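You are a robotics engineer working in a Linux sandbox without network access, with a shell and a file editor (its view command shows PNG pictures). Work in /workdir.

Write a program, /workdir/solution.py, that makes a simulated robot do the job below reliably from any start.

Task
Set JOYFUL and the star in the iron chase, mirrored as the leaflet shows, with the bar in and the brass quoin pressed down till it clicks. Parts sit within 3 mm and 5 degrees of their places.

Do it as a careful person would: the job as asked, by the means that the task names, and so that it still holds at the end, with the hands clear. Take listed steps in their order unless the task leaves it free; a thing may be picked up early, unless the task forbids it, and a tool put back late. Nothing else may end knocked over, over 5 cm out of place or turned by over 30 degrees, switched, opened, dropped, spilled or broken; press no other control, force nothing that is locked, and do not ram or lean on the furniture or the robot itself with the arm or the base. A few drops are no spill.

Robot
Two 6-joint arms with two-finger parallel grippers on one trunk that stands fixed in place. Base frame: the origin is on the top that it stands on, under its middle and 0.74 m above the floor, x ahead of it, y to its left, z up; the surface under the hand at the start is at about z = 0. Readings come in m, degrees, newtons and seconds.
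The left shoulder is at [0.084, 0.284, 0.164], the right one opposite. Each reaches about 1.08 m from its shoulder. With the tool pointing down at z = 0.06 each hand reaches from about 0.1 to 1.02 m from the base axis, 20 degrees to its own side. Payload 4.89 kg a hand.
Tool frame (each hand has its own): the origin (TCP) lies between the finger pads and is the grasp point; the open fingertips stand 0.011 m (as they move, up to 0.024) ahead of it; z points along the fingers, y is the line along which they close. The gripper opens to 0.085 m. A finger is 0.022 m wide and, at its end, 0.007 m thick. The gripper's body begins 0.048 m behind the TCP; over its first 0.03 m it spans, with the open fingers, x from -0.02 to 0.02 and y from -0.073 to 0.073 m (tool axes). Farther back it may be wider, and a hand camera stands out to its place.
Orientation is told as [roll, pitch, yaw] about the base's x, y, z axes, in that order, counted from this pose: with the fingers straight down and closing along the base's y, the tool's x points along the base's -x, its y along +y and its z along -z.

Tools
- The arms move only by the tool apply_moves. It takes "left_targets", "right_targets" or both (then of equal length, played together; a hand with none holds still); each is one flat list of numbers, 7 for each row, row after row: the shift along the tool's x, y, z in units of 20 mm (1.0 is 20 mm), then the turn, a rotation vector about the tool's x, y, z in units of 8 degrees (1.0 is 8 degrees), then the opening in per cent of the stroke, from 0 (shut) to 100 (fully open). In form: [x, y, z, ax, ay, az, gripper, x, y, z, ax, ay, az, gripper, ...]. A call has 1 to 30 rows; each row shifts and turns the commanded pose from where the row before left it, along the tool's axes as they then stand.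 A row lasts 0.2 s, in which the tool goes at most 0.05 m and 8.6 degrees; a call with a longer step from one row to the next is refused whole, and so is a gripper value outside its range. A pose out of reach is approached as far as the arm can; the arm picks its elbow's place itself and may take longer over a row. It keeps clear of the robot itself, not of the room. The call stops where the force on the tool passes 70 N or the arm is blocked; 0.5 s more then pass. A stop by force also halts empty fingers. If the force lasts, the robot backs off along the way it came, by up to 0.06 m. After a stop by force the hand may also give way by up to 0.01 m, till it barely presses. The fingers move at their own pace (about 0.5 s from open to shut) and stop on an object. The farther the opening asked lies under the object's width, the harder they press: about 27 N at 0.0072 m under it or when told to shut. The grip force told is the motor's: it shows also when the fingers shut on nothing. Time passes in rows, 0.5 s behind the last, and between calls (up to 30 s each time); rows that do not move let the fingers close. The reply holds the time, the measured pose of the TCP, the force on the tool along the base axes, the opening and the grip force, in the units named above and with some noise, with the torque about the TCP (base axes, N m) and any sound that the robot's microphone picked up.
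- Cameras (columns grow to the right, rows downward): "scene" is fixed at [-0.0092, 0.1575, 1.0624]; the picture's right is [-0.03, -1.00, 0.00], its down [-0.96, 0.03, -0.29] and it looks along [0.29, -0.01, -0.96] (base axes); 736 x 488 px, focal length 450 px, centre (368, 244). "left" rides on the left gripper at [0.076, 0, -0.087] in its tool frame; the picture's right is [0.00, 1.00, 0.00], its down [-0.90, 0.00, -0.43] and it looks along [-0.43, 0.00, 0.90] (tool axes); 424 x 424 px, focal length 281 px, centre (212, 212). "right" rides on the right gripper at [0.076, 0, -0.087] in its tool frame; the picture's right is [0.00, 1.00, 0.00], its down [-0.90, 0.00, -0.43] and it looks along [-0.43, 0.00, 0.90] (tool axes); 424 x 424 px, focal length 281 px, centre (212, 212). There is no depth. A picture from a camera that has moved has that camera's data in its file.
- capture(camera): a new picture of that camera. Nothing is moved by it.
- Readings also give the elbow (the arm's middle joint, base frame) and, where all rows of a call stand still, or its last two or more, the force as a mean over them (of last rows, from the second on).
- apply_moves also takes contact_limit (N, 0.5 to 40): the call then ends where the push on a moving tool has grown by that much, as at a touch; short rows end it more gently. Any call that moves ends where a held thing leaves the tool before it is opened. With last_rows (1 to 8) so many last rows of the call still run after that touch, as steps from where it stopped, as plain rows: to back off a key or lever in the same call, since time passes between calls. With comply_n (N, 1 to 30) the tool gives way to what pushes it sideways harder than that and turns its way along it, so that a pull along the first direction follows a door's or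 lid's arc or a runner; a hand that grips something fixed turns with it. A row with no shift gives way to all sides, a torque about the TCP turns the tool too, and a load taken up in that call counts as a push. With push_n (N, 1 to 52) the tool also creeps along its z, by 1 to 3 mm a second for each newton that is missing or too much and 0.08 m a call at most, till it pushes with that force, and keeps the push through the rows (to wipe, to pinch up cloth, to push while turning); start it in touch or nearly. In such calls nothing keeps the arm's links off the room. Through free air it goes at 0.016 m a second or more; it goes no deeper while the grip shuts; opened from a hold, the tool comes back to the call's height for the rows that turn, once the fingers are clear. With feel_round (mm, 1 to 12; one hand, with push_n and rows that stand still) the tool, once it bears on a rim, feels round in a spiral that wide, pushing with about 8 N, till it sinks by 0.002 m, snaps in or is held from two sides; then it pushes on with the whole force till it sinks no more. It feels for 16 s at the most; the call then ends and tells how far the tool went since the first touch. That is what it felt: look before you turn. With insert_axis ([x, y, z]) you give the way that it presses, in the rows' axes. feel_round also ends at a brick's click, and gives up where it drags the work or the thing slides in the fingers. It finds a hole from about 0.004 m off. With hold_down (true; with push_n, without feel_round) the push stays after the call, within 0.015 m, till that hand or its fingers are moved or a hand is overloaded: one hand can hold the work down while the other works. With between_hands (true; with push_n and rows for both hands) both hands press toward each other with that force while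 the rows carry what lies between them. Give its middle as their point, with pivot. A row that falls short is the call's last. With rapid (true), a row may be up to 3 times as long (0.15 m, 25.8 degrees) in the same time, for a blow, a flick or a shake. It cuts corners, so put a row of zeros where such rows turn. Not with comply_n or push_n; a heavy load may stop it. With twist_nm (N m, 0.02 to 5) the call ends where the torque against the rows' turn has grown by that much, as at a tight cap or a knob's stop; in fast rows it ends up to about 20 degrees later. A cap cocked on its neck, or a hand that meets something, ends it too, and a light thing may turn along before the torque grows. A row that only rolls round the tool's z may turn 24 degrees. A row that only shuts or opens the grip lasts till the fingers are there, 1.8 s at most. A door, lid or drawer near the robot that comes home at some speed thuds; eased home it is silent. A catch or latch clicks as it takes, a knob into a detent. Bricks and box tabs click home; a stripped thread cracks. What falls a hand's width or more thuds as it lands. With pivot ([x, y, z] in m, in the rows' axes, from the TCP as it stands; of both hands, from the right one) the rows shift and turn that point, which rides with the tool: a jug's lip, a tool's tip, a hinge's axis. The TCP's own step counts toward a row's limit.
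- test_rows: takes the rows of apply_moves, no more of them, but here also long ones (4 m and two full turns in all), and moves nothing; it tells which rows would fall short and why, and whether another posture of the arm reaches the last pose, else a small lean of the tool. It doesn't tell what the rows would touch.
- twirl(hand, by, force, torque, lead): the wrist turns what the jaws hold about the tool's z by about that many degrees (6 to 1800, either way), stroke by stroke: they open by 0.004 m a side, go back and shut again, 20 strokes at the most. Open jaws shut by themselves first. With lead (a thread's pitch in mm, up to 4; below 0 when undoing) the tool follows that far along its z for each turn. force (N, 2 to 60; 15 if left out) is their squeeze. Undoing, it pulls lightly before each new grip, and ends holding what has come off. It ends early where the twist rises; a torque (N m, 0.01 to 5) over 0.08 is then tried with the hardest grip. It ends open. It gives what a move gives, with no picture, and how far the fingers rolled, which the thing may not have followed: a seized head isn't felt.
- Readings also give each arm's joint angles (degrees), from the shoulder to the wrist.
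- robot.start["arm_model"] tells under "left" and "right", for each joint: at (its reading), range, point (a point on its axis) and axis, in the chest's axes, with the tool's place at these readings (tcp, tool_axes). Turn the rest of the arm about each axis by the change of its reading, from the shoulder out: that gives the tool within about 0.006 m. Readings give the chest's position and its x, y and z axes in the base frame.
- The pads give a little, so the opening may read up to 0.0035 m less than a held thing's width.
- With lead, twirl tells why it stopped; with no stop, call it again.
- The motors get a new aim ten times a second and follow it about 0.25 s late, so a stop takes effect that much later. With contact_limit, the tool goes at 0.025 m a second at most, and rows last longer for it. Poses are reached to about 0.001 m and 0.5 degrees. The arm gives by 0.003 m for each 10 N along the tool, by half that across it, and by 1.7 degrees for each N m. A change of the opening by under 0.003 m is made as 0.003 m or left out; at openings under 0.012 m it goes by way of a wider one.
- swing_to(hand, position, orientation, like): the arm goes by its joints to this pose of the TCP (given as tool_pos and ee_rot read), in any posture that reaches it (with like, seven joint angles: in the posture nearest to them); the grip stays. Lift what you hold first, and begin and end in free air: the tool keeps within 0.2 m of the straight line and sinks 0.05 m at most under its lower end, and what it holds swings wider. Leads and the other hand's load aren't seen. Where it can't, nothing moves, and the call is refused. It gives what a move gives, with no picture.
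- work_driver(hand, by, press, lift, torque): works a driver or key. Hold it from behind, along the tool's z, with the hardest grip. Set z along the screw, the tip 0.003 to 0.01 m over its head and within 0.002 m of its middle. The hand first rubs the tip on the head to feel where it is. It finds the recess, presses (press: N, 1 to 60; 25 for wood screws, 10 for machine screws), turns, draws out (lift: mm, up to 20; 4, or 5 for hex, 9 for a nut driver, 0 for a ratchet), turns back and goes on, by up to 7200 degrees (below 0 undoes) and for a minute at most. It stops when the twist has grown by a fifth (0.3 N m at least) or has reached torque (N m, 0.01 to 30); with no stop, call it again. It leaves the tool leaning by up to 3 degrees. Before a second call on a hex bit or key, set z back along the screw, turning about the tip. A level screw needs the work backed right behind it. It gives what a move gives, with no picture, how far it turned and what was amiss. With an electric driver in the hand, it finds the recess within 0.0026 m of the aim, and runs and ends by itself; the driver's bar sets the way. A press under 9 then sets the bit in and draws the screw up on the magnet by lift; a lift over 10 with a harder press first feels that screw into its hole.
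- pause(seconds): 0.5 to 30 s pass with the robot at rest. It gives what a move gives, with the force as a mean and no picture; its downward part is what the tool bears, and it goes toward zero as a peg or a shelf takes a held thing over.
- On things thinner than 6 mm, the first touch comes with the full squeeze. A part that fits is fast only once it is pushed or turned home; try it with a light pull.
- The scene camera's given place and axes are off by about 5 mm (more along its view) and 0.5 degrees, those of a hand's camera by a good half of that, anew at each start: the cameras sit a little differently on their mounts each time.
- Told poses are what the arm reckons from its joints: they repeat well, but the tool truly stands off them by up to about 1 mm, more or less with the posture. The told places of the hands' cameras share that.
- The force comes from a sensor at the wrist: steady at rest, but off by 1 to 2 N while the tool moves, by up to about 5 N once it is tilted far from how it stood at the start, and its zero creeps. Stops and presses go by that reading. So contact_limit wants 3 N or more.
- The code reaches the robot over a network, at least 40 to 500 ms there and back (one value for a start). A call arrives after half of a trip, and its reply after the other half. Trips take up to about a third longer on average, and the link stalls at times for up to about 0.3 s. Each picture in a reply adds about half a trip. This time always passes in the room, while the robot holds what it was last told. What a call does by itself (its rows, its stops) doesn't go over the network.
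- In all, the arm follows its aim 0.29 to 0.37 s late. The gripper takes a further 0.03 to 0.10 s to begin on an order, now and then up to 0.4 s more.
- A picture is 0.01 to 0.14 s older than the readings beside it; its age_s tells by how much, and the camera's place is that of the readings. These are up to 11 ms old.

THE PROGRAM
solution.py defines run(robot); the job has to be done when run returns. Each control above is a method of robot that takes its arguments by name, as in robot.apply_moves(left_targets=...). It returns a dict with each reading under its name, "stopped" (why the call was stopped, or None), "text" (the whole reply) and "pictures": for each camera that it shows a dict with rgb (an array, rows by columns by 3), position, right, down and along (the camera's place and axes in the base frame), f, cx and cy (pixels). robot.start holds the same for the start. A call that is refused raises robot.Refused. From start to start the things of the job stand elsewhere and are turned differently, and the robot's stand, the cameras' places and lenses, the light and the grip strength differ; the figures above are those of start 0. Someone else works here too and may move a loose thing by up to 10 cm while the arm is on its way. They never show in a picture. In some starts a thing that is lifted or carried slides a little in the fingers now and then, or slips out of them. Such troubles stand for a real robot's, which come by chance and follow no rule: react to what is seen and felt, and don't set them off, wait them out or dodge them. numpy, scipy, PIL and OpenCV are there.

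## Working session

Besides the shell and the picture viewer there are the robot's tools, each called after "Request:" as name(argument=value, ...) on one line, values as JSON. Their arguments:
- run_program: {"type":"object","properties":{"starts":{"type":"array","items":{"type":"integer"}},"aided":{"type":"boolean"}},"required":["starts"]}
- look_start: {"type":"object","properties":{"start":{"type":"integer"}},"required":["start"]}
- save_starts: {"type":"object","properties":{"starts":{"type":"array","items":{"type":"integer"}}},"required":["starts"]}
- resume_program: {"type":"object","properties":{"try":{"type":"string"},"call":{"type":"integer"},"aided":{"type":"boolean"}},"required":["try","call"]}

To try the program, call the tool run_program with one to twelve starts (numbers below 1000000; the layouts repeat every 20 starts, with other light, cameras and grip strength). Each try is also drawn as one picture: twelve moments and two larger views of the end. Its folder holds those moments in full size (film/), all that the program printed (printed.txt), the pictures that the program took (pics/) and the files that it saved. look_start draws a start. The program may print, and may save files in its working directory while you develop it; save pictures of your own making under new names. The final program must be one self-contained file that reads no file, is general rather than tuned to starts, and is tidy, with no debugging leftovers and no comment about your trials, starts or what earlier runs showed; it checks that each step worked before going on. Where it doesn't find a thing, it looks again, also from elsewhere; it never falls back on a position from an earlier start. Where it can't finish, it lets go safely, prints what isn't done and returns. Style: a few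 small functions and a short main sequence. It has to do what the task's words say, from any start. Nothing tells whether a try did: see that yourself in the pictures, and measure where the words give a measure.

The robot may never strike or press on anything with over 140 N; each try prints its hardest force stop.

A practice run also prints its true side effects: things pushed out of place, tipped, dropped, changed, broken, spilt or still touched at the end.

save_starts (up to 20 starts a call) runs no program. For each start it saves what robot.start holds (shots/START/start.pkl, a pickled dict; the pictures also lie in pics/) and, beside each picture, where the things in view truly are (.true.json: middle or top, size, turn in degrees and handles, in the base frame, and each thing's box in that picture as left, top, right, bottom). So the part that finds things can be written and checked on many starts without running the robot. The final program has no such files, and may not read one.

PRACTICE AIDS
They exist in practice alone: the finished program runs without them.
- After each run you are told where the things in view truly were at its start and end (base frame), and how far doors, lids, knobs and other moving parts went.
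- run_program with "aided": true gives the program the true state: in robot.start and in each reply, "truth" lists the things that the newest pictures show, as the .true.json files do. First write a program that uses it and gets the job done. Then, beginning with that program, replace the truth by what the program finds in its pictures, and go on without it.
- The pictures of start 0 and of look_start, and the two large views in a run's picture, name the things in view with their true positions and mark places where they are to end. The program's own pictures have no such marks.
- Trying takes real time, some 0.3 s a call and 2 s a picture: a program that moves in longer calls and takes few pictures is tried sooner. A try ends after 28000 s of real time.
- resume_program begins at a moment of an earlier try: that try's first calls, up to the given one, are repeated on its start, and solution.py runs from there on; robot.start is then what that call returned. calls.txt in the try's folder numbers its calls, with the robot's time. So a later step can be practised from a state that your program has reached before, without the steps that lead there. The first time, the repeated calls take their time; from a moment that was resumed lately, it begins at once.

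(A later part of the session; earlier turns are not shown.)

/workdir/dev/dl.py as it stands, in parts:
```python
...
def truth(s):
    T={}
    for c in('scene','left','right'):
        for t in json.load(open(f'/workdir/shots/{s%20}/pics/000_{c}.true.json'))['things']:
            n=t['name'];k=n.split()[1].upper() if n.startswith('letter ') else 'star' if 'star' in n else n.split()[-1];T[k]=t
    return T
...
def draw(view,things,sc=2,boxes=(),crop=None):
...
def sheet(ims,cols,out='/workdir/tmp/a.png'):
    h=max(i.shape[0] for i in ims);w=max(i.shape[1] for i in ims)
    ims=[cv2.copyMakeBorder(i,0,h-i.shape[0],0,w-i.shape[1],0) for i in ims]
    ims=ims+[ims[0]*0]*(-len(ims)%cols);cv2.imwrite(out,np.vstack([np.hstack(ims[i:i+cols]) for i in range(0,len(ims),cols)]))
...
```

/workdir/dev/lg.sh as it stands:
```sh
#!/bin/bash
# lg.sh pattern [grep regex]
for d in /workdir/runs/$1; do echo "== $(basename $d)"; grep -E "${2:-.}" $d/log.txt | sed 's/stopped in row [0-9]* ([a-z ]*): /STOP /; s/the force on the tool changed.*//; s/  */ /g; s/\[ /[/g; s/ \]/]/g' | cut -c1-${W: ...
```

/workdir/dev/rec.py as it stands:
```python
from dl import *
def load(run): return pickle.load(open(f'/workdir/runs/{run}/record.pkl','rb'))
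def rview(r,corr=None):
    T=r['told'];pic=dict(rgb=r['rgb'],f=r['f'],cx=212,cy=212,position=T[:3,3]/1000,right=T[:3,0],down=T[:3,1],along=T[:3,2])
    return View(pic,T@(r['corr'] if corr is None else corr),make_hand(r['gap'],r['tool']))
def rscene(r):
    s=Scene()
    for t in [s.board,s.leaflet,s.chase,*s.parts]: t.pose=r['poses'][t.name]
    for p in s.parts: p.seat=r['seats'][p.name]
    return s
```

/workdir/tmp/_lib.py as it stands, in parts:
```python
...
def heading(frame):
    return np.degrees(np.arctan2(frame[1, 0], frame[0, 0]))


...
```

```bash
cd /workdir/dev; export OMP_NUM_THREADS=1; cat > u2.py <<'E'
from rec import *
for d in sorted(glob.glob('/workdir/runs/0*/record.pkl')):
    R=pickle.load(open(d,'rb'))
    if not R or 'poses' not in R[-1]: continue
    P=R[-1]['poses']
    if P['board'] is None or P['chase'] is None: continue
    print(d.split('/')[-2],P['board'][:2,3],'%.1f'%heading(P['board']),P['chase'][:2,3],'%.1f'%heading(P['chase']),P['leaflet'][:2,3],'%.1f'%heading(P['leaflet']))
T=truth(17);print(T.keys());print(list(T.values())[0])
E
python u2.py; cd ..; dev/lg.sh 020_start13 "found quoin"
```

```text
014_start3 [267.27 -75.14] 0.0 [216.19 -75.24] -0.1 [454.85  -2.67] -0.5
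015_start0 [263.39 -27.32] -0.0 [214.01 -25.11] 0.1 [450.74  50.49] -4.5
015_start10 [ 316.1  -173.35] 0.1 [ 265.79 -174.12] 0.1 [ 494.7  -135.73] 5.5
015_start23 [263.4  -75.89] -0.2 [214.69 -75.23] -0.3 [455.83  -8.86] -0.5
015_start4 [ 312.96 -174.3 ] 0.1 [ 264.22 -176.32] 0.1 [ 489.99 -162.14] 1.0
016_start10 [ 317.42 -174.48] 0.0 [ 266.9  -174.91] 0.1 [ 494.   -135.62] 5.5
016_start11 [313.51 -76.96] -0.0 [265.29 -76.46] -0.1 [ 491.9  -117.65] -4.5
016_start2 [315.33 -22.13] 0.1 [268.95 -24.06] 0.5 [509.49  48.34] 1.0
016_start6 [215.47 -77.87] -0.2 [167.44 -76.54] -0.5 [387.27  35.3 ] -3.5
019_start5 [315.6  -25.06] -0.1 [265.53 -25.21] -0.0 [484.43  47.59] -0.5
019_start7 [314.66 -75.06] 0.0 [265.13 -75.35] -0.0 [483.21 -74.98] 2.5
019_start8 [315.65 -24.92] 0.0 [265.3  -25.18] 0.1 [502.22 -85.14] -5.5
019_start9 [ 314.83 -125.14] 0.0 [ 264.45 -125.29] -0.0 [491.62 -66.12] 1.5
020_start12 [ 315.4  -125.18] -0.0 [ 265.16 -124.98] 0.0 [508.68 -44.34] -3.5
020_start13 [314.94 -24.67] 0.1 [264.85 -24.74] 0.0 [492.62  14.15] -7.0
020_start14 [316.7  -74.55] 0.0 [265.25 -74.98] -0.1 [506.48 -96.55] 0.0
020_start15 [ 315.14 -124.44] 0.2 [ 265.46 -124.97] 0.2 [478.89 -55.57] -4.0
020_start16 [314.59 -24.88] 0.1 [264.12 -25.09] 0.1 [480.7  59.5] -3.5
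020_start18 [267.02 -24.87] -0.2 [215.16 -25.8 ] 0.0 [440.03 -75.86] 0.5
020_start30 [ 316.25 -175.45] 0.1 [ 265.17 -174.87] -0.0 [ 494.3  -119.31] 6.0
020_start31 [315.13 -74.13] 0.0 [265.27 -74.54] 0.0 [ 488.84 -115.94] -4.0
020_start43 [265.29 -74.65] -0.1 [215.61 -74.94] -0.1 [449.91   9.39] -1.0
dict_keys(['J', 'O', 'Y', 'F', 'U', 'L', 'star', 'bar', 'quoin', 'leaflet', 'pack', 'board', 'chase'])
{'name': 'letter j block', 'centre': [0.365, -0.027, 0.02], 'size': [0.018, 0.036, 0.023], 'yaw': 168.0, 'tilt': 0, 'foot_top_z': [0.008, 0.031]}
== 020_start13
 67 found quoin 0.81 [333. -40. 19.] 3/0 False
 431 found quoin 0.92 [333. -40. 19.] 3/0 False
 483 found quoin 0.92 [333. -40. 19.] 3/0 False
 515 found quoin 0.81 [333. -40. 19.] 3/0 False
 566 found quoin 0.88 [333. -40. 19.] 3/0 False
```

```bash
cd /workdir; W=200 dev/lg.sh 020_start12 | awk '/pick star/{p=1} p' | grep -vE "fits|SEAT [JOYFUL] " | cut -c1-170 | head -170
```

```text
 388 pick star right hold [-0. 0. 26.65] lean 0 open 50 moved [0.14 -0.13 0.02] [0.01 -0. -0.06]
 395 gap 36.3 36.0
 405 LOOK 37 measure
 405 chase fit 0.76 284 [265.29 -124.95 13.52] 0.10 moved [0.09 -0.04 0.]
 406 in hand star fit 0.81 moved [0.69 0.03 -0.78] [-0. -0.25 0.02]
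 408 steer [16.35 75.2 37.75] err [-0. -0.84 -0.21] [0.46 -0.1 -0.11] F [0.1 0.7 -1.2]
 410 sink 26.8 [16.55 75.26 26.84] F [0.4 0.7 -0.5]
 412 LOOK 38 measure
 412 chase fit 0.80 263 [265.14 -124.89 13.52] 0.07 moved [-0.16 0.06 0.]
 412 in hand star fit 0.90 moved [0.01 0.02 -0.01] [-0. -0. 0.01]
 414 steer [16.7 72.55 24.75] err [-0.25 0.25 -0.11] [0.46 -0.1 -0.1] F [0.1 0.3 -0.6]
 418 sink 16.8 [16.65 73. 16.84] F [-0.1 0.5 -0.6]
 420 sink 13.8 [16.65 72.7 14.04] F [-0.6 0.2 -0.3]
 423 steer [18.35 72.2 13.25] err [0.06 0.69 -0.41] [0.46 0. -0.] F [-2.2 0.4 0.1]
 426 sink 10.3 [18.36 72.85 11.35] F [-3.6 0.6 1.6]
 432 LOOK 39 inspect
 432 chase fit 0.81 313 [265.3 -125.09 13.52] 0.11 moved [0.16 -0.2 -0.]
 432 SEAT star fit 0.95 score 0.95 67 [0.09 1.09 0.] free 0.97 [0.1 0.67 0.77] 0.1
 442 LOOK 40 pick
 442 confirm bar 0.83
 442 pick bar right hold [-0. 0. 28.4] lean 0 open 28 moved [0.08 0.23 0.01] [-0. 0. -0.02]
 447 gap 14.0 14.0
 455 LOOK 41 measure
 455 chase fit 0.87 308 [265.3 -125.17 13.53] 0.03 moved [0. -0.08 0.]
 455 in hand bar fit 0.97 moved [0.15 -0. -0.01] [-0. 0.01 -0.]
 457 steer [-13.42 0. 37.72] err [-0.56 -0.16 -0.23] [0.05 -0.1 -0.21] F [0. 0.3 -1.2]
 460 sink 26.7 [-14.38 -0.06 26.69] F [-0.2 0. -0.9]
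 462 LOOK 42 measure
 462 chase fit 0.80 315 [265.17 -124.91 13.53] 0.04 moved [-0.13 0.25 0.]
 462 in hand bar fit 0.99 moved [0. 0. -0.01] [0. 0.01 0.01]
 465 steer [-13.62 0. 24.72] err [0.27 -0.31 -0.21] [0.06 -0.1 -0.23] F [-0.2 0.2 -0.6]
 468 sink 16.7 [-13.36 -0.11 16.71] F [-0.6 0.4 -0.7]
 470 sink 13.7 [-13.26 -0.01 13.81] F [-0.1 0.2 -0.9]
 472 sink 10.2 [-13.26 -0.21 10.61] F [-0.3 0.7 -0.6]
 485 LOOK 43 close_up
 485 chase fit 0.68 528 [265.06 -124.92 13.53] 0.07 moved [-0.12 -0.01 0.]
 494 squeeze 60.0 [0.5 0.9 -0.4] 9.3
 498 LOOK 44 inspect
 498 chase fit 0.76 549 [265.3 -124.92 13.53] -0.02 moved [0.25 -0. 0.]
 499 SEAT bar fit 0.90 score 0.90 41 [-0.34 -0.97 0.] free 0.98 [-0.35 -0.97 0.19] 0.6
 505 LOOK 45 pick
 505 confirm quoin 0.80
 505 pick quoin right hold [-2.5 0. 24.5] lean 0 open 64 moved [0.24 -0.11 0.02] [-0. -0.01 -0.23]
 511 gap 49.9 50.0
 520 LOOK 46 measure
 520 chase fit 0.63 282 [265.42 -125.12 13.54] 0.02 moved [0.12 -0.2 0.]
 520 in hand quoin fit 0.90 moved [0.49 0. -0.93] [0. 0.33 -0.]
 522 steer [-27.5 0. 37.5] err [-0.32 0.36 -0.18] [0.29 0.32 0.18] F [0.4 0.4 -1.6]
 524 sink 26.5 [-27.82 0.56 26.52] F [0.7 1. -1.8]
 525 LOOK 47 measure
 525 chase fit 0.69 259 [265.31 -124.68 13.54] 0.07 moved [-0.11 0.43 0.]
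 525 in hand quoin fit 1.03 moved [-0.02 0.01 -0.02] [-0. -0.01 0.]
 527 steer [-25.15 0. 24.5] err [-0.64 -0.14 -0.07] [0.29 0.31 0.13] F [0.6 0.6 -1.9]
 529 align [-0.06 -0.29 -0.47] [-1. -0. -0.] [0. -0. 0.] F [-1.5 0.7 -1.3]
 535 sink 16.5 [-25.09 -0.24 18.03] F [-0.5 0.5 -1.2]
 541 LOOK 48 measure
 541 chase fit 0.52 289 [264.94 -124.97 13.54] -0.01 moved [-0.37 -0.28 0.]
 541 in hand quoin fit 0.99 moved [0.04 0.01 -0.01] [-0. 0. 0.]
 543 steer [-27.5 0. 37.5] err [-0.26 0.01 0.64] [0.29 0.32 0.21] F [0.2 0.7 -1.9]
 545 SHORT [1.21 0.42 -0.6] [0.4 0.4 0.1] STOP 
 545 sink 26.5 [-27.36 -0.44 29.54] F [0.4 0.4 0.1]
 550 LOOK 49 measure
 550 chase fit 0.48 283 [265.41 -124.98 13.54] -0.03 moved [0.47 -0.01 0.]
 550 in hand quoin fit 0.97 moved [-0.03 0. -0.] [-0. -0. 0.]
 553 steer [-27.5 0. 37.5] err [-0.5 -0.08 -0.16] [0.29 0.32 0.23] F [0.6 0.7 -1.5]
 556 SHORT [0.3 0.21 -2.88] [-0.1 0.6 -0.5] STOP 
 556 sink 26.5 [-28.1 -0.19 29.54] F [-0.1 0.6 -0.5]
 561 LOOK 50 measure
 561 chase fit 0.55 283 [264.96 -125. 13.54] -0.00 moved [-0.45 -0.02 0.]
 561 in hand quoin fit 0.95 moved [-0.01 0. -0.] [-0. -0.01 0.]
 564 steer [-27.5 0. 37.5] err [-0.24 -0.05 -0.66] [0.29 0.31 0.2] F [0. 0.2 -1.9]
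 566 SHORT [0.3 0.11 -2.38] [0.1 0.7 0.6] STOP 
 566 sink 26.5 [-27.9 -0.09 29.54] F [0.1 0.7 0.6]
 571 LOOK 51 measure
 571 chase fit 0.53 283 [264.94 -125.05 13.54] -0.12 moved [-0.02 -0.05 0.]
 571 in hand quoin fit 0.91 moved [-0.01 0. -0.] [-0. -0.01 0.]
 574 steer [-27.5 0. 37.5] err [-0.31 -0.05 -0.16] [0.29 0.3 0.31] F [-0.1 0.6 -2.]
 578 SHORT [0.19 0.01 -2.88] [0.1 0.1 -0.7] STOP 
 578 sink 26.5 [-28.11 -0.05 29.54] F [0.1 0.1 -0.7]
 583 LOOK 52 measure
 583 chase fit 0.52 286 [264.81 -125.04 13.54] 0.01 moved [-0.13 0. 0.]
 583 in hand quoin fit 0.94 moved [0.03 0. -0.] [-0. -0. 0.]
 585 steer [-27.5 0. 37.5] err [-0.51 0.21 0.54] [0.3 0.3 0.18] F [0.4 0.4 -1.8]
 588 SHORT [0.1 0.31 -2.58] [0.3 0.9 0.3] STOP 
 588 sink 26.5 [-28.11 0.27 29.54] F [0.3 0.9 0.3]
 593 LOOK 53 measure
 593 chase fit 0.53 284 [264.89 -125.1 13.54] -0.04 moved [0.08 -0.06 0.]
 593 in hand quoin fit 0.92 moved [0.02 0. -0.01] [-0. -0. 0.]
 595 steer [-27.5 0. 37.5] err [0.19 0.44 -0.15] [0.3 0.3 0.23] F [0.2 0.5 -1.8]
 598 SHORT [0.4 -0.19 -2.89] [0.1 0.3 -0.8] STOP 
 598 sink 26.5 [-27.61 0.14 29.55] F [0.1 0.3 -0.8]
 601 TROUBLE quoin does not go into its place 
 615 SHORT [-0.35 0.27 -13.12] [0.1 0.5 0.3] STOP 
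 627 LOOK 54 look_down
 632 LOOK 55 look_down
 636 LOOK 56 look_down
 636 chase fit 0.75 2034 [264.96 -125.2 13.54] 0.00 moved [0.08 -0.1 0.]
 637 SEAT star fit 0.83 score 0.83 236 [0.36 1.1 0.] free 0.86 [-0.02 1.07 0.2] 2.0
 637 SEAT bar fit 0.86 score 0.60 115 [6.68 -0.2 -0.] free 0.39 [10.4 0.07 -1.65] 2.0
 637 found quoin 0.76 [316. 55. 19.] 1/0 False
 644 LOOK 57 pick
 644 confirm quoin 0.74
 644 pick quoin right hold [0. 0. 24.5] lean 0 open 64 moved [-0.12 0.16 0.01] [0. -0. -0.11]
 650 gap 49.9 50.0
 661 LOOK 58 measure
 661 chase fit 0.59 312 [264.89 -125.15 13.55] -0.03 moved [-0.07 0.05 0.]
 661 in hand quoin fit 0.91 moved [0.48 0.01 -0.82] [0. 0.22 -0.01]
 663 steer [-22.8 0. 37.5] err [0.17 0.27 0.09] [-0.4 0.03 -0.26] F [0.9 0.5 -1.6]
 666 SHORT [0.02 0.71 -4.27] [0.7 0.4 0.2] STOP 
 666 sink 26.5 [-22.33 0.52 29.49] F [0.7 0.4 0.2]
 670 LOOK 59 measure
 670 chase fit 0.66 318 [264.89 -125.09 13.55] 0.01 moved [0. 0.06 0.]
 670 in hand quoin fit 0.98 moved [0.01 0. -0.01] [0. -0. -0.]
 672 steer [-22.8 0. 37.5] err [0.05 -0.26 1.1] [-0.4 0.03 -0.3] F [0.8 0.5 -2.1]
 675 SHORT [0.29 -0.22 -2.79] [0.7 0.5 0.2] STOP 
 675 sink 26.5 [-22.65 0.28 29.2] F [0.7 0.5 0.2]
 679 LOOK 60 measure
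 679 chase fit 0.61 314 [265.17 -125.11 13.55] 0.05 moved [0.28 -0.02 0.]
 679 in hand quoin fit 0.99 moved [0. 0. -0.] [0. -0. -0.]
 682 steer [-22.8 0. 37.5] err [0.77 -0.12 -0.1] [-0.4 0.03 -0.33] F [0.6 1. -1.2]
 684 SHORT [-0.11 -0.31 -2.8] [0.4 0.9 0.9] STOP 
 684 sink 26.5 [-21.83 0.02 29.4] F [0.4 0.9 0.9]
 688 LOOK 61 measure
 688 chase fit 0.57 320 [265.09 -125.04 13.55] 0.01 moved [-0.08 0.08 0.]
 688 in hand quoin fit 1.00 moved [-0. 0. -0.01] [0. -0. -0.]
 690 steer [-22.8 0. 37.5] err [-0.14 -0.31 -0.09] [-0.4 0.02 -0.3] F [0.5 0.6 -1.7]
 693 SHORT [0.09 -0.11 -2.61] [0.8 0.8 0.4] STOP 
 693 sink 26.5 [-22.85 -0.17 29.21] F [0.8 0.8 0.4]
 698 LOOK 62 measure
 698 chase fit 0.64 316 [265.13 -125.1 13.55] 0.04 moved [0.04 -0.06 0.]
 698 in hand quoin fit 0.98 moved [0.01 0. -0.01] [0. -0. -0.]
 700 steer [-22.8 0. 37.5] err [-0.19 -0.44 -0.19] [-0.4 0.02 -0.32] F [0.7 0.9 -1.5]
 701 SHORT [-0.21 -0.31 -2.52] [0.4 0.9 0.8] STOP 
 701 sink 26.5 [-22.7 -0.39 29.21] F [0.4 0.9 0.8]
 705 LOOK 63 measure
 705 chase fit 0.66 316 [265.14 -125.04 13.55] 0.05 moved [0.01 0.06 0.]
 706 in hand quoin fit 0.96 moved [0.01 0. -0.] [0. -0.01 -0.]
 707 steer [-22.8 0. 37.5] err [-0.51 0.4 -0.09] [-0.4 0.01 -0.32] F [1.1 1. -1.4]
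 709 SHORT [0.2 0.08 -2.82] [0.7 0.7 0.5] STOP 
 709 sink 26.5 [-22.91 0.65 29.41] F [0.7 0.7 0.5]
 713 LOOK 64 measure
 713 chase fit 0.60 315 [264.88 -125.05 13.55] -0.06 moved [-0.25 -0.02 0.]
 713 in hand quoin fit 1.02 moved [-0.01 0. -0.] [0. -0. -0.]
 715 steer [-22.8 0. 37.5] err [-0.35 0.48 0.81] [-0.4 0.01 -0.22] F [0.7 0.8 -1.7]
 717 SHORT [0.09 -0.21 -2.42] [0.5 1. 0.8] STOP 
 717 sink 26.5 [-22.75 0.42 29.11] F [0.5 1. 0.8]
 719 TROUBLE quoin does not go into its place 
 732 SHORT [-0.11 0.59 -13.29] [0.6 0.4 0.] STOP 
 741 LOOK 65 look_down
 745 LOOK 66 look_down
 748 LOOK 67 look_down
 748 chase fit 0.82 1687 [265.2 -124.97 13.55] 0.03 moved [0.32 0.08 -0.]
 749 SEAT star fit 0.93 score 0.93 189 [0.32 1.25 0.] free 0.94 [0.18 1.28 -0.06] 0.8
 749 SEAT bar fit 0.87 score 0.50 110 [9.52 0.12 -0.] free 0.88 [9.3 0.78 0.21] 2.7
 750 found bar 0.84 [251. -125. 23.] -0/20 False
 750 found quoin 0.93 [357. 36. 19.] 0/0 False
 780 LOOK 68 pick
 780 confirm bar 0.91
 780 pick bar right hold [28. 0. 30.13] lean 48 open 75 moved [-0.09 1.21 -0.34] [-0.01 -19.93 0.04]
 785 gap 0.0 61.04095969530181
 789 TROUBLE the fingers did not close on bar 
 799 LOOK 69 look_down
 802 LOOK 70 look_down
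 807 LOOK 71 look_down
 807 chase fit 0.82 1916 [264.79 -125.07 13.56] 0.02 moved [-0.41 -0.1 0.]
 808 SEAT star fit 0.88 score 0.88 237 [0.27 1.32 0.] free 0.90 [0.24 1.34 0.38] 1.3
 809 found bar 0.89 [251. -125. 22.] 180/0 True
 810 found quoin 0.68 [357. 36. 19.] 0/0 False
 820 LOOK 72 close_up
 821 chase fit 0.79 631 [265.16 -124.95 13.56] 0.04 moved [0.37 0.12 0.]
```

```bash
cd /workdir/dev; export OMP_NUM_THREADS=1; cat > u1.py <<'E'
from rec import *
R=load('020_start12');ims=[]
for i in (44,47,48,49,55,58):
    r=R[i];v=rview(r);s=rscene(r)
    ims.append(draw(v,[],sc=1.5))
sheet(ims,3)
E
python u1.py; grep -n "" /workdir/runs/020_start12/calls.txt | awk -F'[ :]+' '1' | sed -n 1,3p; W=260 ./lg.sh 020_start12 | sed -n '/ 527 steer/,/ 550 LOOK/p'; grep -n "545 SHORT" /workdir/runs/020_start12/log.txt
```

```text
1:1 1.2 s apply_moves
2:2 2.8 s apply_moves
3:3 4.2 s apply_moves
 527 steer [-25.15 0. 24.5] err [-0.64 -0.14 -0.07] [0.29 0.31 0.13] F [0.6 0.6 -1.9]
 529 align [-0.06 -0.29 -0.47] [-1. -0. -0.] [0. -0. 0.] F [-1.5 0.7 -1.3]
 535 sink 16.5 [-25.09 -0.24 18.03] F [-0.5 0.5 -1.2]
 541 LOOK 48 measure
 541 chase fit 0.52 289 [264.94 -124.97 13.54] -0.01 moved [-0.37 -0.28 0.]
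 541 fits [0.99 0.93] free [0.11 0. -0.1]
 541 in hand quoin fit 0.99 moved [0.04 0.01 -0.01] [-0. 0. 0.]
 543 steer [-27.5 0. 37.5] err [-0.26 0.01 0.64] [0.29 0.32 0.21] F [0.2 0.7 -1.9]
 545 SHORT [1.21 0.42 -0.6] [0.4 0.4 0.1] STOP 
 545 sink 26.5 [-27.36 -0.44 29.54] F [0.4 0.4 0.1]
 550 LOOK 49 measure
226: 545 SHORT [ 1.21  0.42 -0.6 ] [0.4 0.4 0.1] stopped in row 7 (right hand): the force on the tool changed by as much as was asked; the commanded pose now lies on the row's line, as far along as the tool got
```

View /workdir/tmp/a.png

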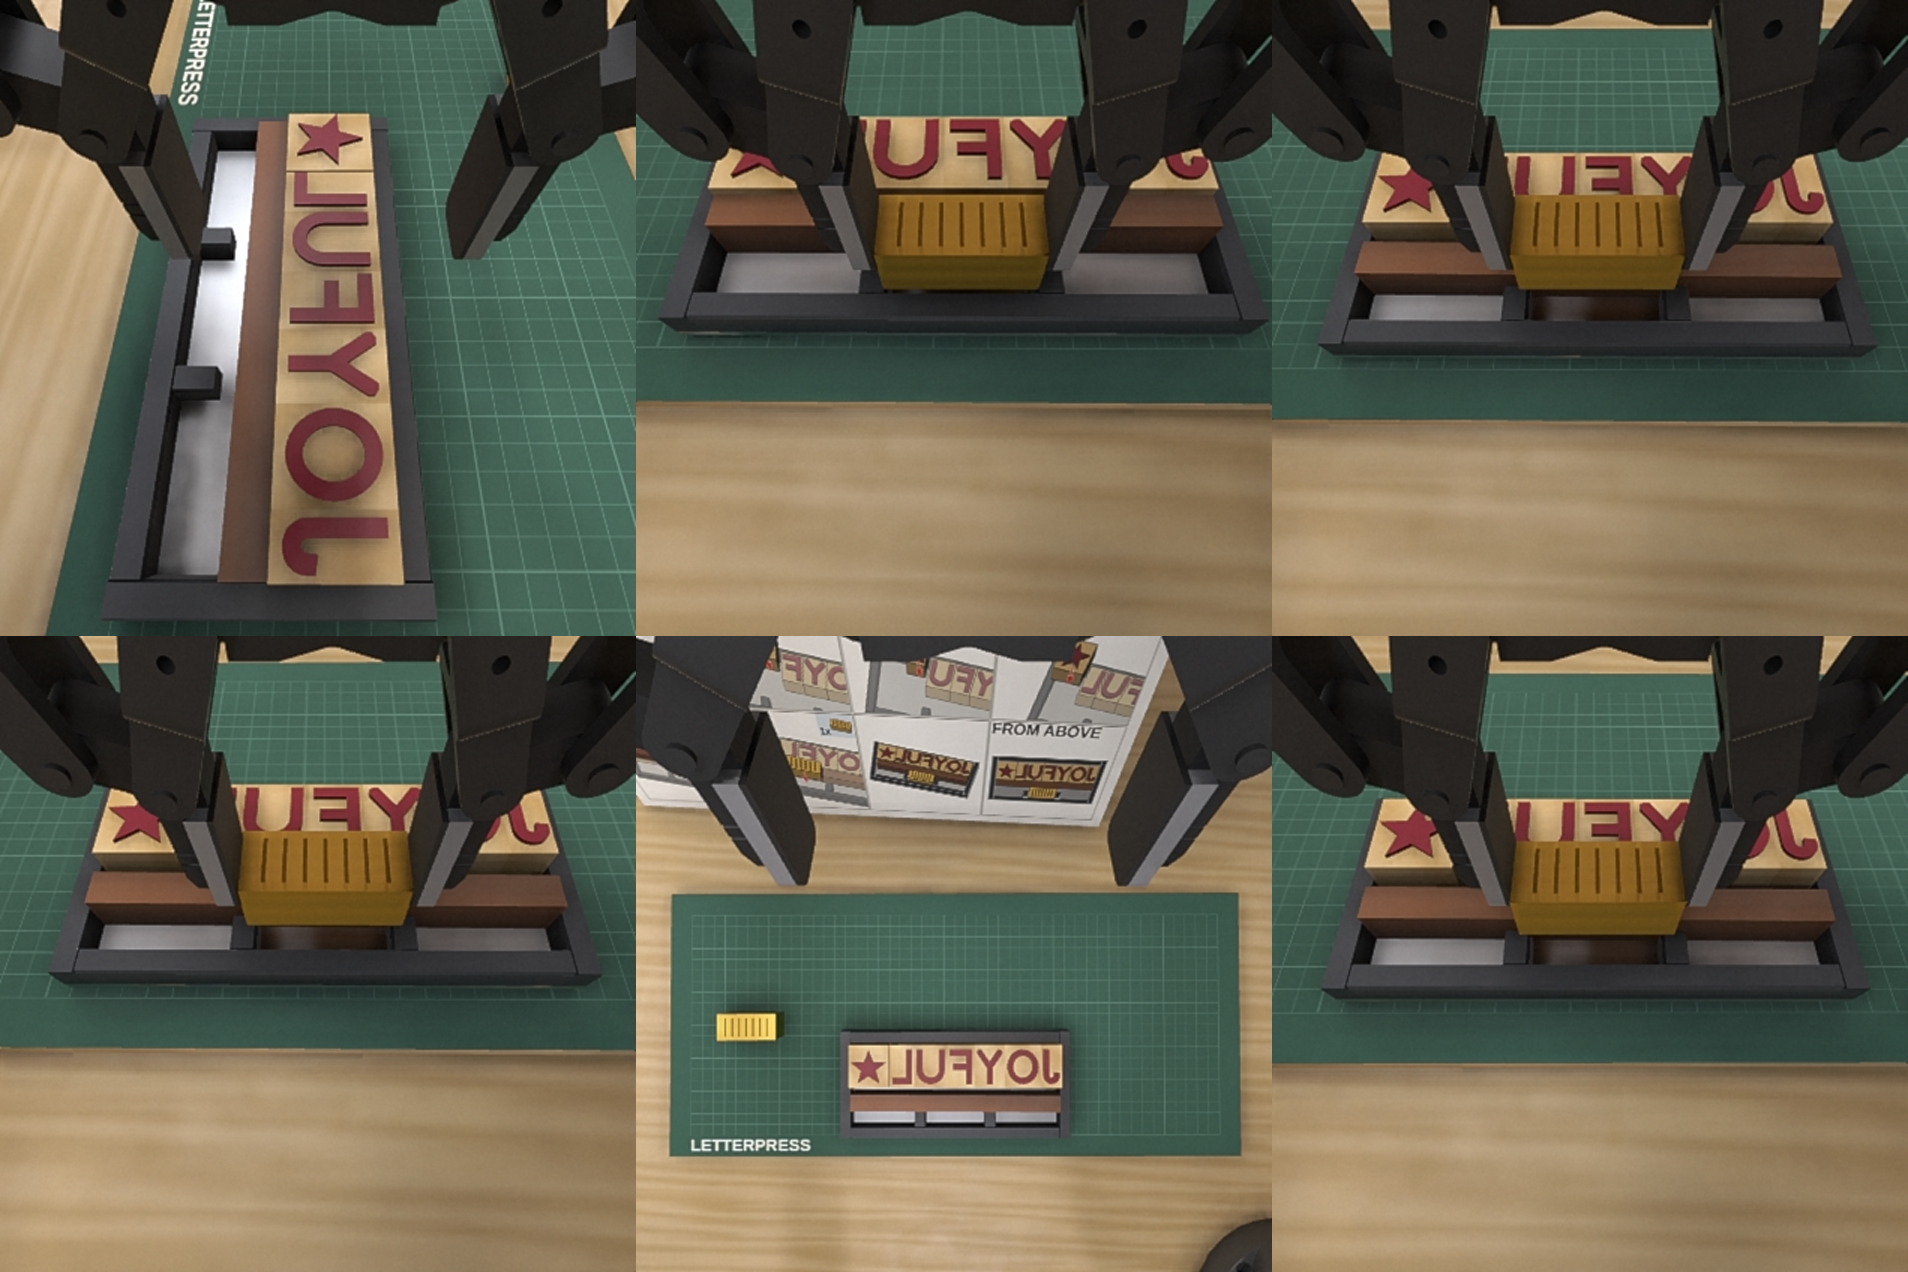

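```bash
cd /workdir; awk '$2>520 && $2<552' runs/020_start12/calls.txt; for r in runs/019* runs/020*; do echo == $r; W=150 dev/lg.sh $(basename $r) | awk '/pick quoin/{p=1} p' | grep -E "align|sink|steer|SEAT quoin|press" | head -12 | cut -c1-120; done 2>&1 | grep -v "^== 0" | head -150
```

```text
345 520.7 s apply_moves
346 523.1 s apply_moves
347 524.7 s apply_moves
348 526.3 s apply_moves
349 526.5 s test_rows
350 530.0 s apply_moves
351 531.2 s pause
352 531.4 s capture
353 531.6 s test_rows
354 533.8 s apply_moves
355 535.0 s pause
356 535.2 s capture
357 535.4 s test_rows
358 537.6 s apply_moves
359 538.8 s pause
360 538.9 s capture
361 540.7 s test_rows
362 541.9 s apply_moves
363 542.1 s test_rows
364 544.7 s apply_moves
365 545.8 s pause
366 546.0 s capture
367 547.7 s apply_moves
368 550.3 s apply_moves
== runs/019_start5
 433 steer [-27.5 0. 37.5] err [-0.86 -0.32 0.2] [0.1 0.1 0.07] F [-0.5 -0.4 -0.7]
 435 sink 26.5 [-28.26 -0.02 25.7] F [0.4 -0.7 -0.5]
 439 steer [-25.3 0. 24.5] err [0.16 -0.3 0.2] [0.1 0.1 0.06] F [-0.3 -0.2 -1.9]
 441 sink 16.5 [-24.94 -0.2 17.] F [0.3 -0.4 -1.6]
 443 sink 13.5 [-24.94 -0. 13.2] F [-0.3 0. -1.6]
 445 sink 10.0 [-24.94 0.1 12.4] F [-0.4 0. 0.6]
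 449 SEAT quoin fit 0.97 score 0.97 50 [0.32 0.2 1.98] free 0.97 [0.4 0.18 2.16] 0.2
 459 press 20 34.1 [-2.6 -3.9 19.9] True None
 473 SEAT quoin fit 0.87 score 0.87 162 [-0.08 -0.08 0.87] free 0.88 [-0.89 -0.11 0.88] 4.6
== runs/019_start7
 440 steer [-27.65 0. 37.5] err [0.29 0.74 0.34] [0.41 -0.11 0.08] F [0.7 -0.3 -1.3]
 442 sink 26.5 [-27.36 0.74 26.14] F [0.7 0.1 -1.8]
 445 steer [-25.35 0. 24.5] err [0.52 -1.05 0.85] [0.41 -0.3 0.08] F [0.6 -0.7 -1.5]
 446 align [0.17 0.08 0.85] [-0. -1. -0.] [0. 0. 0.] F [1. -0.7 -1.9]
 449 sink 16.5 [-25.13 -0.25 15.95] F [0.9 0.1 -1.1]
 451 sink 13.5 [-25.13 -0.45 13.95] F [0.9 -0.4 -1.3]
 453 sink 10.0 [-24.79 -0.45 11.86] F [1.4 -0.6 1.]
 457 SEAT quoin fit 0.94 score 0.94 50 [0.15 -0.22 1.43] free 0.94 [0.04 -0.19 1.44] 0.7
 467 press 20 34.0 [-1.6 4.2 18.9] True None
 481 SEAT quoin fit 0.89 score 0.89 161 [0.01 -0.01 0.85] free 0.89 [-0.07 0.05 0.93] 0.9
== runs/019_start8
 456 steer [-27.65 -0. 37.5] err [0.6 0.13 0.34] [0.19 -0.13 -0.12] F [-0.2 0.5 0.4]
 458 sink 26.5 [-27.25 0.22 26.54] F [-0.1 1.1 -0.6]
 462 steer [-25.35 -0. 24.5] err [0.46 -0.32 0.24] [0.19 -0.13 -0.09] F [0.5 0.4 0.2]
 465 sink 16.5 [-25.1 -0.32 16.24] F [1. 0.3 -0.6]
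 466 sink 13.5 [-24.9 -0.12 13.84] F [1. 0.3 -1.]
 468 sink 10.0 [-24.9 -0.37 12.24] F [0.6 0.1 1.7]
 472 SEAT quoin fit 0.96 score 0.96 50 [0.04 -0.28 1.75] free 0.96 [-0. -0.3 1.8] 0.4
 483 press 20 35.0 [-2.1 5.4 19.2] False None
 486 press 35 34.2 [-5.6 9.4 35.6] True None
 501 SEAT quoin fit 0.87 score 0.87 160 [-0.21 0.1 0.18] free 0.91 [-0.74 0.15 0.12] 2.6
== runs/019_start9
 637 steer [-27.5 -0. 37.5] err [-0.12 -0.45 -0.14] [0. 0.52 0.22] F [0.7 0.3 -0.9]
 640 sink 26.5 [-28.02 -0.65 26.96] F [0.2 0.6 -1.1]
 644 steer [-25.15 -0. 24.5] err [0.23 -0.33 0.29] [0. 0.52 0.22] F [-0.1 -0.1 -1.1]
 646 align [0.25 -0.02 0.59] [-0. -0. 0.] [0.5 -0. 0.] F [0.3 0. -1.1]
 649 sink 16.5 [-24.64 -0.11 16.09] F [0.2 0.5 -0.9]
 651 sink 13.5 [-24.84 -0.01 13.59] F [0. 0.6 -1.]
 654 sink 10.0 [-24.44 0.04 12.09] F [0.1 0.8 1.1]
 660 SEAT quoin fit 0.85 score 0.85 54 [-0.04 -0.03 2.] free 0.87 [0.2 0.02 1.92] 1.1
 668 press 20 33.9 [-3.2 -2.8 18.7] True None
 686 SEAT quoin fit 0.86 score 0.86 162 [-0.07 -0.01 0.6] free 0.87 [-0.23 0.02 0.5] 0.8
== runs/020_start12
 522 steer [-27.5 0. 37.5] err [-0.32 0.36 -0.18] [0.29 0.32 0.18] F [0.4 0.4 -1.6]
 524 sink 26.5 [-27.82 0.56 26.52] F [0.7 1. -1.8]
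 527 steer [-25.15 0. 24.5] err [-0.64 -0.14 -0.07] [0.29 0.31 0.13] F [0.6 0.6 -1.9]
 529 align [-0.06 -0.29 -0.47] [-1. -0. -0.] [0. -0. 0.] F [-1.5 0.7 -1.3]
 535 sink 16.5 [-25.09 -0.24 18.03] F [-0.5 0.5 -1.2]
 543 steer [-27.5 0. 37.5] err [-0.26 0.01 0.64] [0.29 0.32 0.21] F [0.2 0.7 -1.9]
 545 sink 26.5 [-27.36 -0.44 29.54] F [0.4 0.4 0.1]
 553 steer [-27.5 0. 37.5] err [-0.5 -0.08 -0.16] [0.29 0.32 0.23] F [0.6 0.7 -1.5]
 556 sink 26.5 [-28.1 -0.19 29.54] F [-0.1 0.6 -0.5]
 564 steer [-27.5 0. 37.5] err [-0.24 -0.05 -0.66] [0.29 0.31 0.2] F [0. 0.2 -1.9]
 566 sink 26.5 [-27.9 -0.09 29.54] F [0.1 0.7 0.6]
 574 steer [-27.5 0. 37.5] err [-0.31 -0.05 -0.16] [0.29 0.3 0.31] F [-0.1 0.6 -2.]
== runs/020_start13
== runs/020_start14
 530 steer [-27.5 0. 37.5] err [0.15 0.64 0.47] [0.01 -0.11 0.08] F [0.2 -1. -1.5]
 533 sink 26.5 [-27.55 -0.16 26.67] F [-0.6 -0.4 -1.5]
 537 steer [-25.15 0. 24.5] err [-0.04 -0.15 -0.11] [-0.09 -0.02 0.06] F [-2.2 -1. -1.4]
 543 sink 16.5 [-25.25 -0.01 17.09] F [0.3 -0.4 -0.9]
 545 sink 13.5 [-25.29 -0.05 13.29] F [-0.4 -0.9 -1.2]
 547 sink 10.0 [-25.25 0.09 12.79] F [-0.2 -0.8 0.4]
 552 SEAT quoin fit 0.93 score 0.93 54 [-0.24 0.13 1.92] free 0.94 [-0.48 0.16 2.32] 0.3
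 565 press 20 34.1 [-6.2 -4.8 19.5] True None
 585 SEAT quoin fit 0.88 score 0.88 156 [-0.37 -0.29 -0.03] free 0.88 [-0.81 -0.3 -0.16] 2.0
== runs/020_start15
 531 steer [-27.65 0. 37.5] err [0.64 -0.33 0.63] [0.2 0.5 -0.15] F [-0.2 0.2 -1.5]
 534 sink 26.5 [-27.31 -0.33 26.73] F [0. 0. -1.]
 539 steer [-25.15 0. 24.5] err [-0.67 0.4 0.35] [0.2 0.49 -0.24] F [0.6 0. -0.8]
 541 align [-0.12 0.34 0.04] [-1. 0. -0.] [-0. -0. 0.] F [-2.2 0.2 -1.]
 544 align [-0.06 0.08 0.35] [-0. 0. -0.] [-0.5 0. 0.] F [-4. 1.6 -0.9]
 552 sink 16.5 [-25.18 -0.55 17.55] F [-3.8 0.1 1.]
 556 sink 13.5 [-24.92 -0.35 12.85] F [-3.9 0.5 0.2]
 560 sink 10.0 [-24.92 -0.21 12.75] F [-1.1 -0.2 0.7]
 566 SEAT quoin fit 0.89 score 0.89 54 [-0.12 -0.01 2.17] free 0.89 [-0.1 -0.03 2.3] 0.6
 576 press 20 34.2 [-4.7 -3. 21.2] True None
 595 SEAT quoin fit 0.88 score 0.88 162 [0.12 -0.23 1.24] free 0.89 [-0.06 -0.29 1.18] 1.0
== runs/020_start16
 451 steer [-27.65 0. 37.5] err [1.01 -0.11 -0.58] [-0.01 0. 0.12] F [0.9 0.6 -1.4]
 452 align [-0.19 0.19 -0.08] [1. -0. -0.] [0. 0. -0.] F [0.8 0.7 -1.6]
 455 sink 26.5 [-27.94 -0.01 26.32] F [1.1 -0.3 -0.9]
 459 steer [-25.3 0. 24.5] err [-0.21 -0.44 -0.36] [-0.01 0. 0.09] F [0.5 0.2 -0.5]
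 460 align [-0.25 0.36 -0.16] [0. -0. -0.] [0.5 0. -0.] F [0.3 0. -1.4]
 461 align [-0.31 0.15 0.34] [-0. 0. 0.] [-0.5 -0. 0.] F [0.8 -0.3 -1.4]
 464 sink 16.5 [-25.51 0.35 16.14] F [0.5 0.4 -0.8]
 467 sink 13.5 [-25.41 0.15 13.64] F [0.4 -0.6 -1.3]
 470 sink 10.0 [-25.11 0.25 12.04] F [0.8 -0.7 2.7]
 476 SEAT quoin fit 0.94 score 0.94 50 [0.2 0.28 2.07] free 0.97 [-0.08 0.27 1.98] 1.3
 490 press 20 33.7 [-2.8 -3.7 20.] True None
 503 SEAT quoin fit 0.86 score 0.81 162 [0.03 -0.01 1.] free 0.87 [-0.43 -0.02 0.9] 2.0
== runs/020_start17
== runs/020_start18
 536 steer [-27.5 -0. 37.5] err [-0.16 -0.58 -0.68] [-0.13 -0.31 -0.12] F [0.6 -0.2 -0.6]
 539 sink 26.5 [-27.66 0.03 26.92] F [0.1 -0.7 -0.7]
 543 steer [-25.15 -0. 24.5] err [-1.85 0.66 -0.74] [-0.13 -0.31 -0.14] F [0. -0.3 -0.7]
 546 align [0.03 -1.02 -0.84] [-2. 1. -0.] [-0. -0. 0.] F [-1.5 0.2 -0.8]
 548 align [0.46 -0.23 -0.94] [0. -1. 0.] [0. 0. -0.] F [-3.9 -1. -0.5]
 552 sink 16.5 [-24.75 0.35 17.86] F [-4.2 -0.5 1.]
 555 sink 13.5 [-24.86 -0.04 12.66] F [-3.7 -1.2 -0.1]
 558 sink 10.0 [-24.96 0.11 11.96] F [-1.2 -0.8 0.9]
 563 SEAT quoin fit 0.86 score 0.86 54 [-0.24 -0.11 2.06] free 0.89 [0.03 -0.09 1.98] 1.3
 572 press 20 34.300000000000004 [-3. 4.3 19.6] True None
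 588 SEAT quoin fit 0.86 score 0.86 156 [-0.76 0.73 -2.34] free 0.87 [-1.25 0.84 -2.58] 2.3
== runs/020_start30
 731 steer [-27.35 0. 37.5] err [0.47 -0.88 0.16] [-0.09 -0.4 -0.16] F [0.8 0.3 -2.]
 734 sink 26.5 [-26.68 -0.58 26.46] F [-0.2 0.6 -1.6]
 738 steer [-25.15 0. 24.5] err [0.04 0.9 0.07] [-0.09 -0.3 -0.09] F [-1.8 -0.9 -0.9]
 740 align [0.19 0.54 -0.33] [-0. 1. -0.] [-0. 0. 0.] F [-2.9 0.5 -0.6]
 742 align [0.25 0.02 0.17] [-0. 0. -0.] [-0.5 0. 0.] F [-3.2 1.1 -1.4]
 748 sink 16.5 [-24.99 -0.08 16.58] F [-0.1 -0.1 -0.9]
 751 sink 13.5 [-25.33 -0.28 13.58] F [-1.3 -0.4 -1.2]
 753 sink 10.0 [-25.19 -0.58 12.68] F [-0.4 0.5 0.3]
 758 SEAT quoin fit 0.88 score 0.88 54 [-0.17 -0.28 2.25] free 0.88 [-0.16 -0.28 2.37] 0.4
 770 press 20 34.5 [-5.5 -2.3 18.7] True None
 788 SEAT quoin fit 0.86 score 0.86 162 [-0.08 0.1 0.71] free 0.90 [-0.6 0.08 0.44] 2.7
== runs/020_start31
 815 steer [-27.5 0. 37.5] err [0.36 0.39 0.12] [-0.01 -0.18 -0.03] F [0.2 -0.1 -0.7]
 818 sink 26.5 [-27.63 0.28 25.92] F [1.1 -0.5 -0.1]
 824 steer [-25.3 0. 24.5] err [0. 0.04 0.63] [-0.02 -0.15 -0.05] F [0. 0.3 -0.5]
 828 sink 16.5 [-25.4 -0.41 15.53] F [-0.3 0. -0.6]
 830 sink 13.5 [-25.4 -0.26 14.33] F [-0.6 0.1 -0.5]
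 834 sink 10.0 [-25.24 -0.36 11.93] F [-0.4 -0.4 0.6]
 839 SEAT quoin fit 0.91 score 0.91 50 [0.02 0.07 1.81] free 0.95 [-0.2 0.16 1.86] 1.5
 851 press 20 33.4 [-3.3 -3.6 19.] True None
 868 SEAT quoin fit 0.87 score 0.87 164 [0.15 -0.05 1.9] free 0.87 [-0.04 0.03 1.93] 1.2
== runs/020_start43
 548 steer [-27.65 0. 37.5] err [-0.08 0.03 -0.07] [0.1 0.11 -0.24] F [0. -0.5 -1.2]
 550 sink 26.5 [-27.63 0.33 26.53] F [0.2 -0.1 -1.2]
 554 steer [-25.2 0. 24.5] err [-0.31 0.28 -0.02] [0.09 0.11 -0.27] F [0. -0.5 -1.1]
 557 sink 16.5 [-25.01 0.38 18.58] F [0.4 -0.4 -1.]
 565 steer [-27.65 0. 37.5] err [0.32 0.49 0.12] [0.09 0.11 -0.25] F [-0.1 -0.6 -0.8]
 568 sink 26.5 [-27.43 0.09 26.02] F [-0.6 -0.2 -0.8]
 572 steer [-25.2 0.6 24.5] err [-0.21 -0.31 -0.63] [0.09 0.11 -0.31] F [-0.5 0.1 -0.3]
 575 sink 16.5 [-25.01 0.69 16.67] F [-0.3 -0.4 -0.5]
 577 sink 13.5 [-25.11 0.45 13.57] F [0.1 -0.1 -0.6]
 581 sink 10.0 [-25.07 0.65 11.87] F [-0.3 0.7 0.6]
 586 SEAT quoin fit 0.98 score 0.98 50 [0.01 0.41 1.95] free 0.98 [-0.06 0.4 2.02] 0.6
 601 press 20 34.2 [-4. -5.1 21.] True None
```

```bash
cd /workdir; for s in 14 18 43 30 31; do W=170 dev/lg.sh 020_start$s "TROUBLE|SHORT|found|pick |confirm|no way|rejected|gap " | awk 'BEGIN{n=0} {l[n++]=$0} END{for(i=0;i<n;i++){k=0; for(j=i-4;j<=i+2;j++) if(j>=0&&l[j]~/TROUBLE/)k=1; if(k||i==0)print l[i]}}'; done
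```

```text
== 020_start14
 337 gap 35.9 36.0
 380 confirm star 0.00
 380 TROUBLE star does not lie where it was seen 
 397 found star 0.87 [398. -27. 19.] -91/0 False
 398 found bar 0.82 [456. -267. 9.] 3/0 False
 398 found quoin 0.73 [315. 70. 19.] 74/0 False
 407 confirm star 0.91
== 020_start18
 490 gap 50.0 50.0
 494 SHORT [-105.16 72.45 2.8] [0.8 -0.5 -0.1] STOP the held thing left the tool; the commanded pose is now the measured one
 494 TROUBLE the left arm was stopped on its way 
 511 found J 0.63 [235. -107. 24.] 0/0 True
 512 found quoin 0.68 [337. 74. 19.] 145/0 False
 519 confirm quoin 0.92
 519 pick quoin left hold [-2.5 0. 24.5] lean 0 open 64 moved [-1.16 0.09 0.01] [-0. 0. -1.3]
== 020_start43
 364 gap 35.8 36.0
 368 SHORT [-62.95 -110.04 4.18] [-0.1 -0.2 -0.3] STOP the held thing left the tool; the commanded pose is now the measured one
 368 TROUBLE the right arm was stopped on its way 
 383 found star 0.95 [366. 75. 19.] -87/0 False
 384 found bar 0.90 [395. -59. 15.] 7/20 False
 384 found quoin 0.91 [301. -75. 19.] 0/0 False
 391 confirm star 0.83
== 020_start30
 84 found J 0.71 [464. -20. 9.] -83/90 False
 98 confirm J 0.17
 98 TROUBLE J does not lie where it was seen 
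 111 found O 0.88 [225. -423. 19.] 96/0 False
 111 found L 0.86 [421. -379. 19.] -29/0 False
 111 found U 0.85 [337. 76. 19.] -89/0 False
 111 found F 0.84 [326. -325. 19.] -80/0 False
 162 SHORT [1.2 0.05 -0.32] [-0.4 0.5 0.5] STOP 
 178 confirm J 0.15
 178 TROUBLE J does not lie where it was seen 
 197 found F 0.91 [326. -325. 19.] -80/0 False
 197 found Y 0.89 [207. 2. 19.] 23/0 False
 197 found O 0.86 [224. -423. 19.] -84/0 False
 197 found L 0.79 [421. -379. 19.] -29/0 False
 505 gap 36.0 36.0
 546 confirm star 0.00
 546 TROUBLE star does not lie where it was seen 
 563 found star 0.72 [235. -37. 19.] -45/0 False
 564 found bar 0.95 [404. -174. 18.] -0/0 False
 566 found quoin 0.58 [350. -93. 19.] -2/0 False
 577 confirm star 0.85
 695 gap 49.9 50.0
 697 SHORT [-0.73 -0.26 0.91] [-0.5 0.6 -1.4] STOP the held thing left the tool; the commanded pose is now the measured one
 697 TROUBLE quoin did not come up 
 712 found quoin 0.74 [348. -93. 19.] -2/0 False
 718 confirm quoin 0.81
 718 pick quoin right hold [-2.5 0. 24.5] lean 0 open 64 moved [0.01 0.27 0.02] [0. -0. 0.14]
 723 gap 49.9 50.0
== 020_start31
 273 plan rejected right [442.91 -279.86 30.08] False True
 288 confirm F 0.14
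 288 TROUBLE F does not lie where it was seen 
 304 found L 0.96 [326. -243. 19.] -93/0 False
 304 found U 0.86 [237. 156. 19.] 69/0 False
 304 found star 0.84 [359. 53. 19.] 25/0 False
 304 found bar 0.87 [447. 17. 9.] -2/0 False
 367 SHORT [0.84 -1.48 -0.59] [0.8 -0.6 1.] STOP 
 383 confirm F 0.20
 383 TROUBLE F does not lie where it was seen 
 403 found L 0.80 [326. -244. 19.] -93/0 False
 403 found star 0.73 [359. 52. 19.] 25/0 False
 403 found U 0.71 [237. 156. 19.] 68/0 False
 405 found bar 0.74 [447. 15. 12.] 178/6 False
 688 pick bar right hold [-0. 0. 28.4] lean 2 open 28 moved [-0.85 0.42 -0.56] [1.26 -4.5 0.26]
 692 gap 0.0 14.0
 695 TROUBLE the fingers did not close on bar 
 712 found bar 0.81 [448. 17. 9.] 177/0 False
 712 found quoin 0.89 [350. -74. 19.] 0/0 False
 721 confirm bar 0.83
 721 pick bar right hold [-0. 0. 28.4] lean 0 open 28 moved [0.14 -1.42 0.01] [-0.01 -0. -0.01]
```

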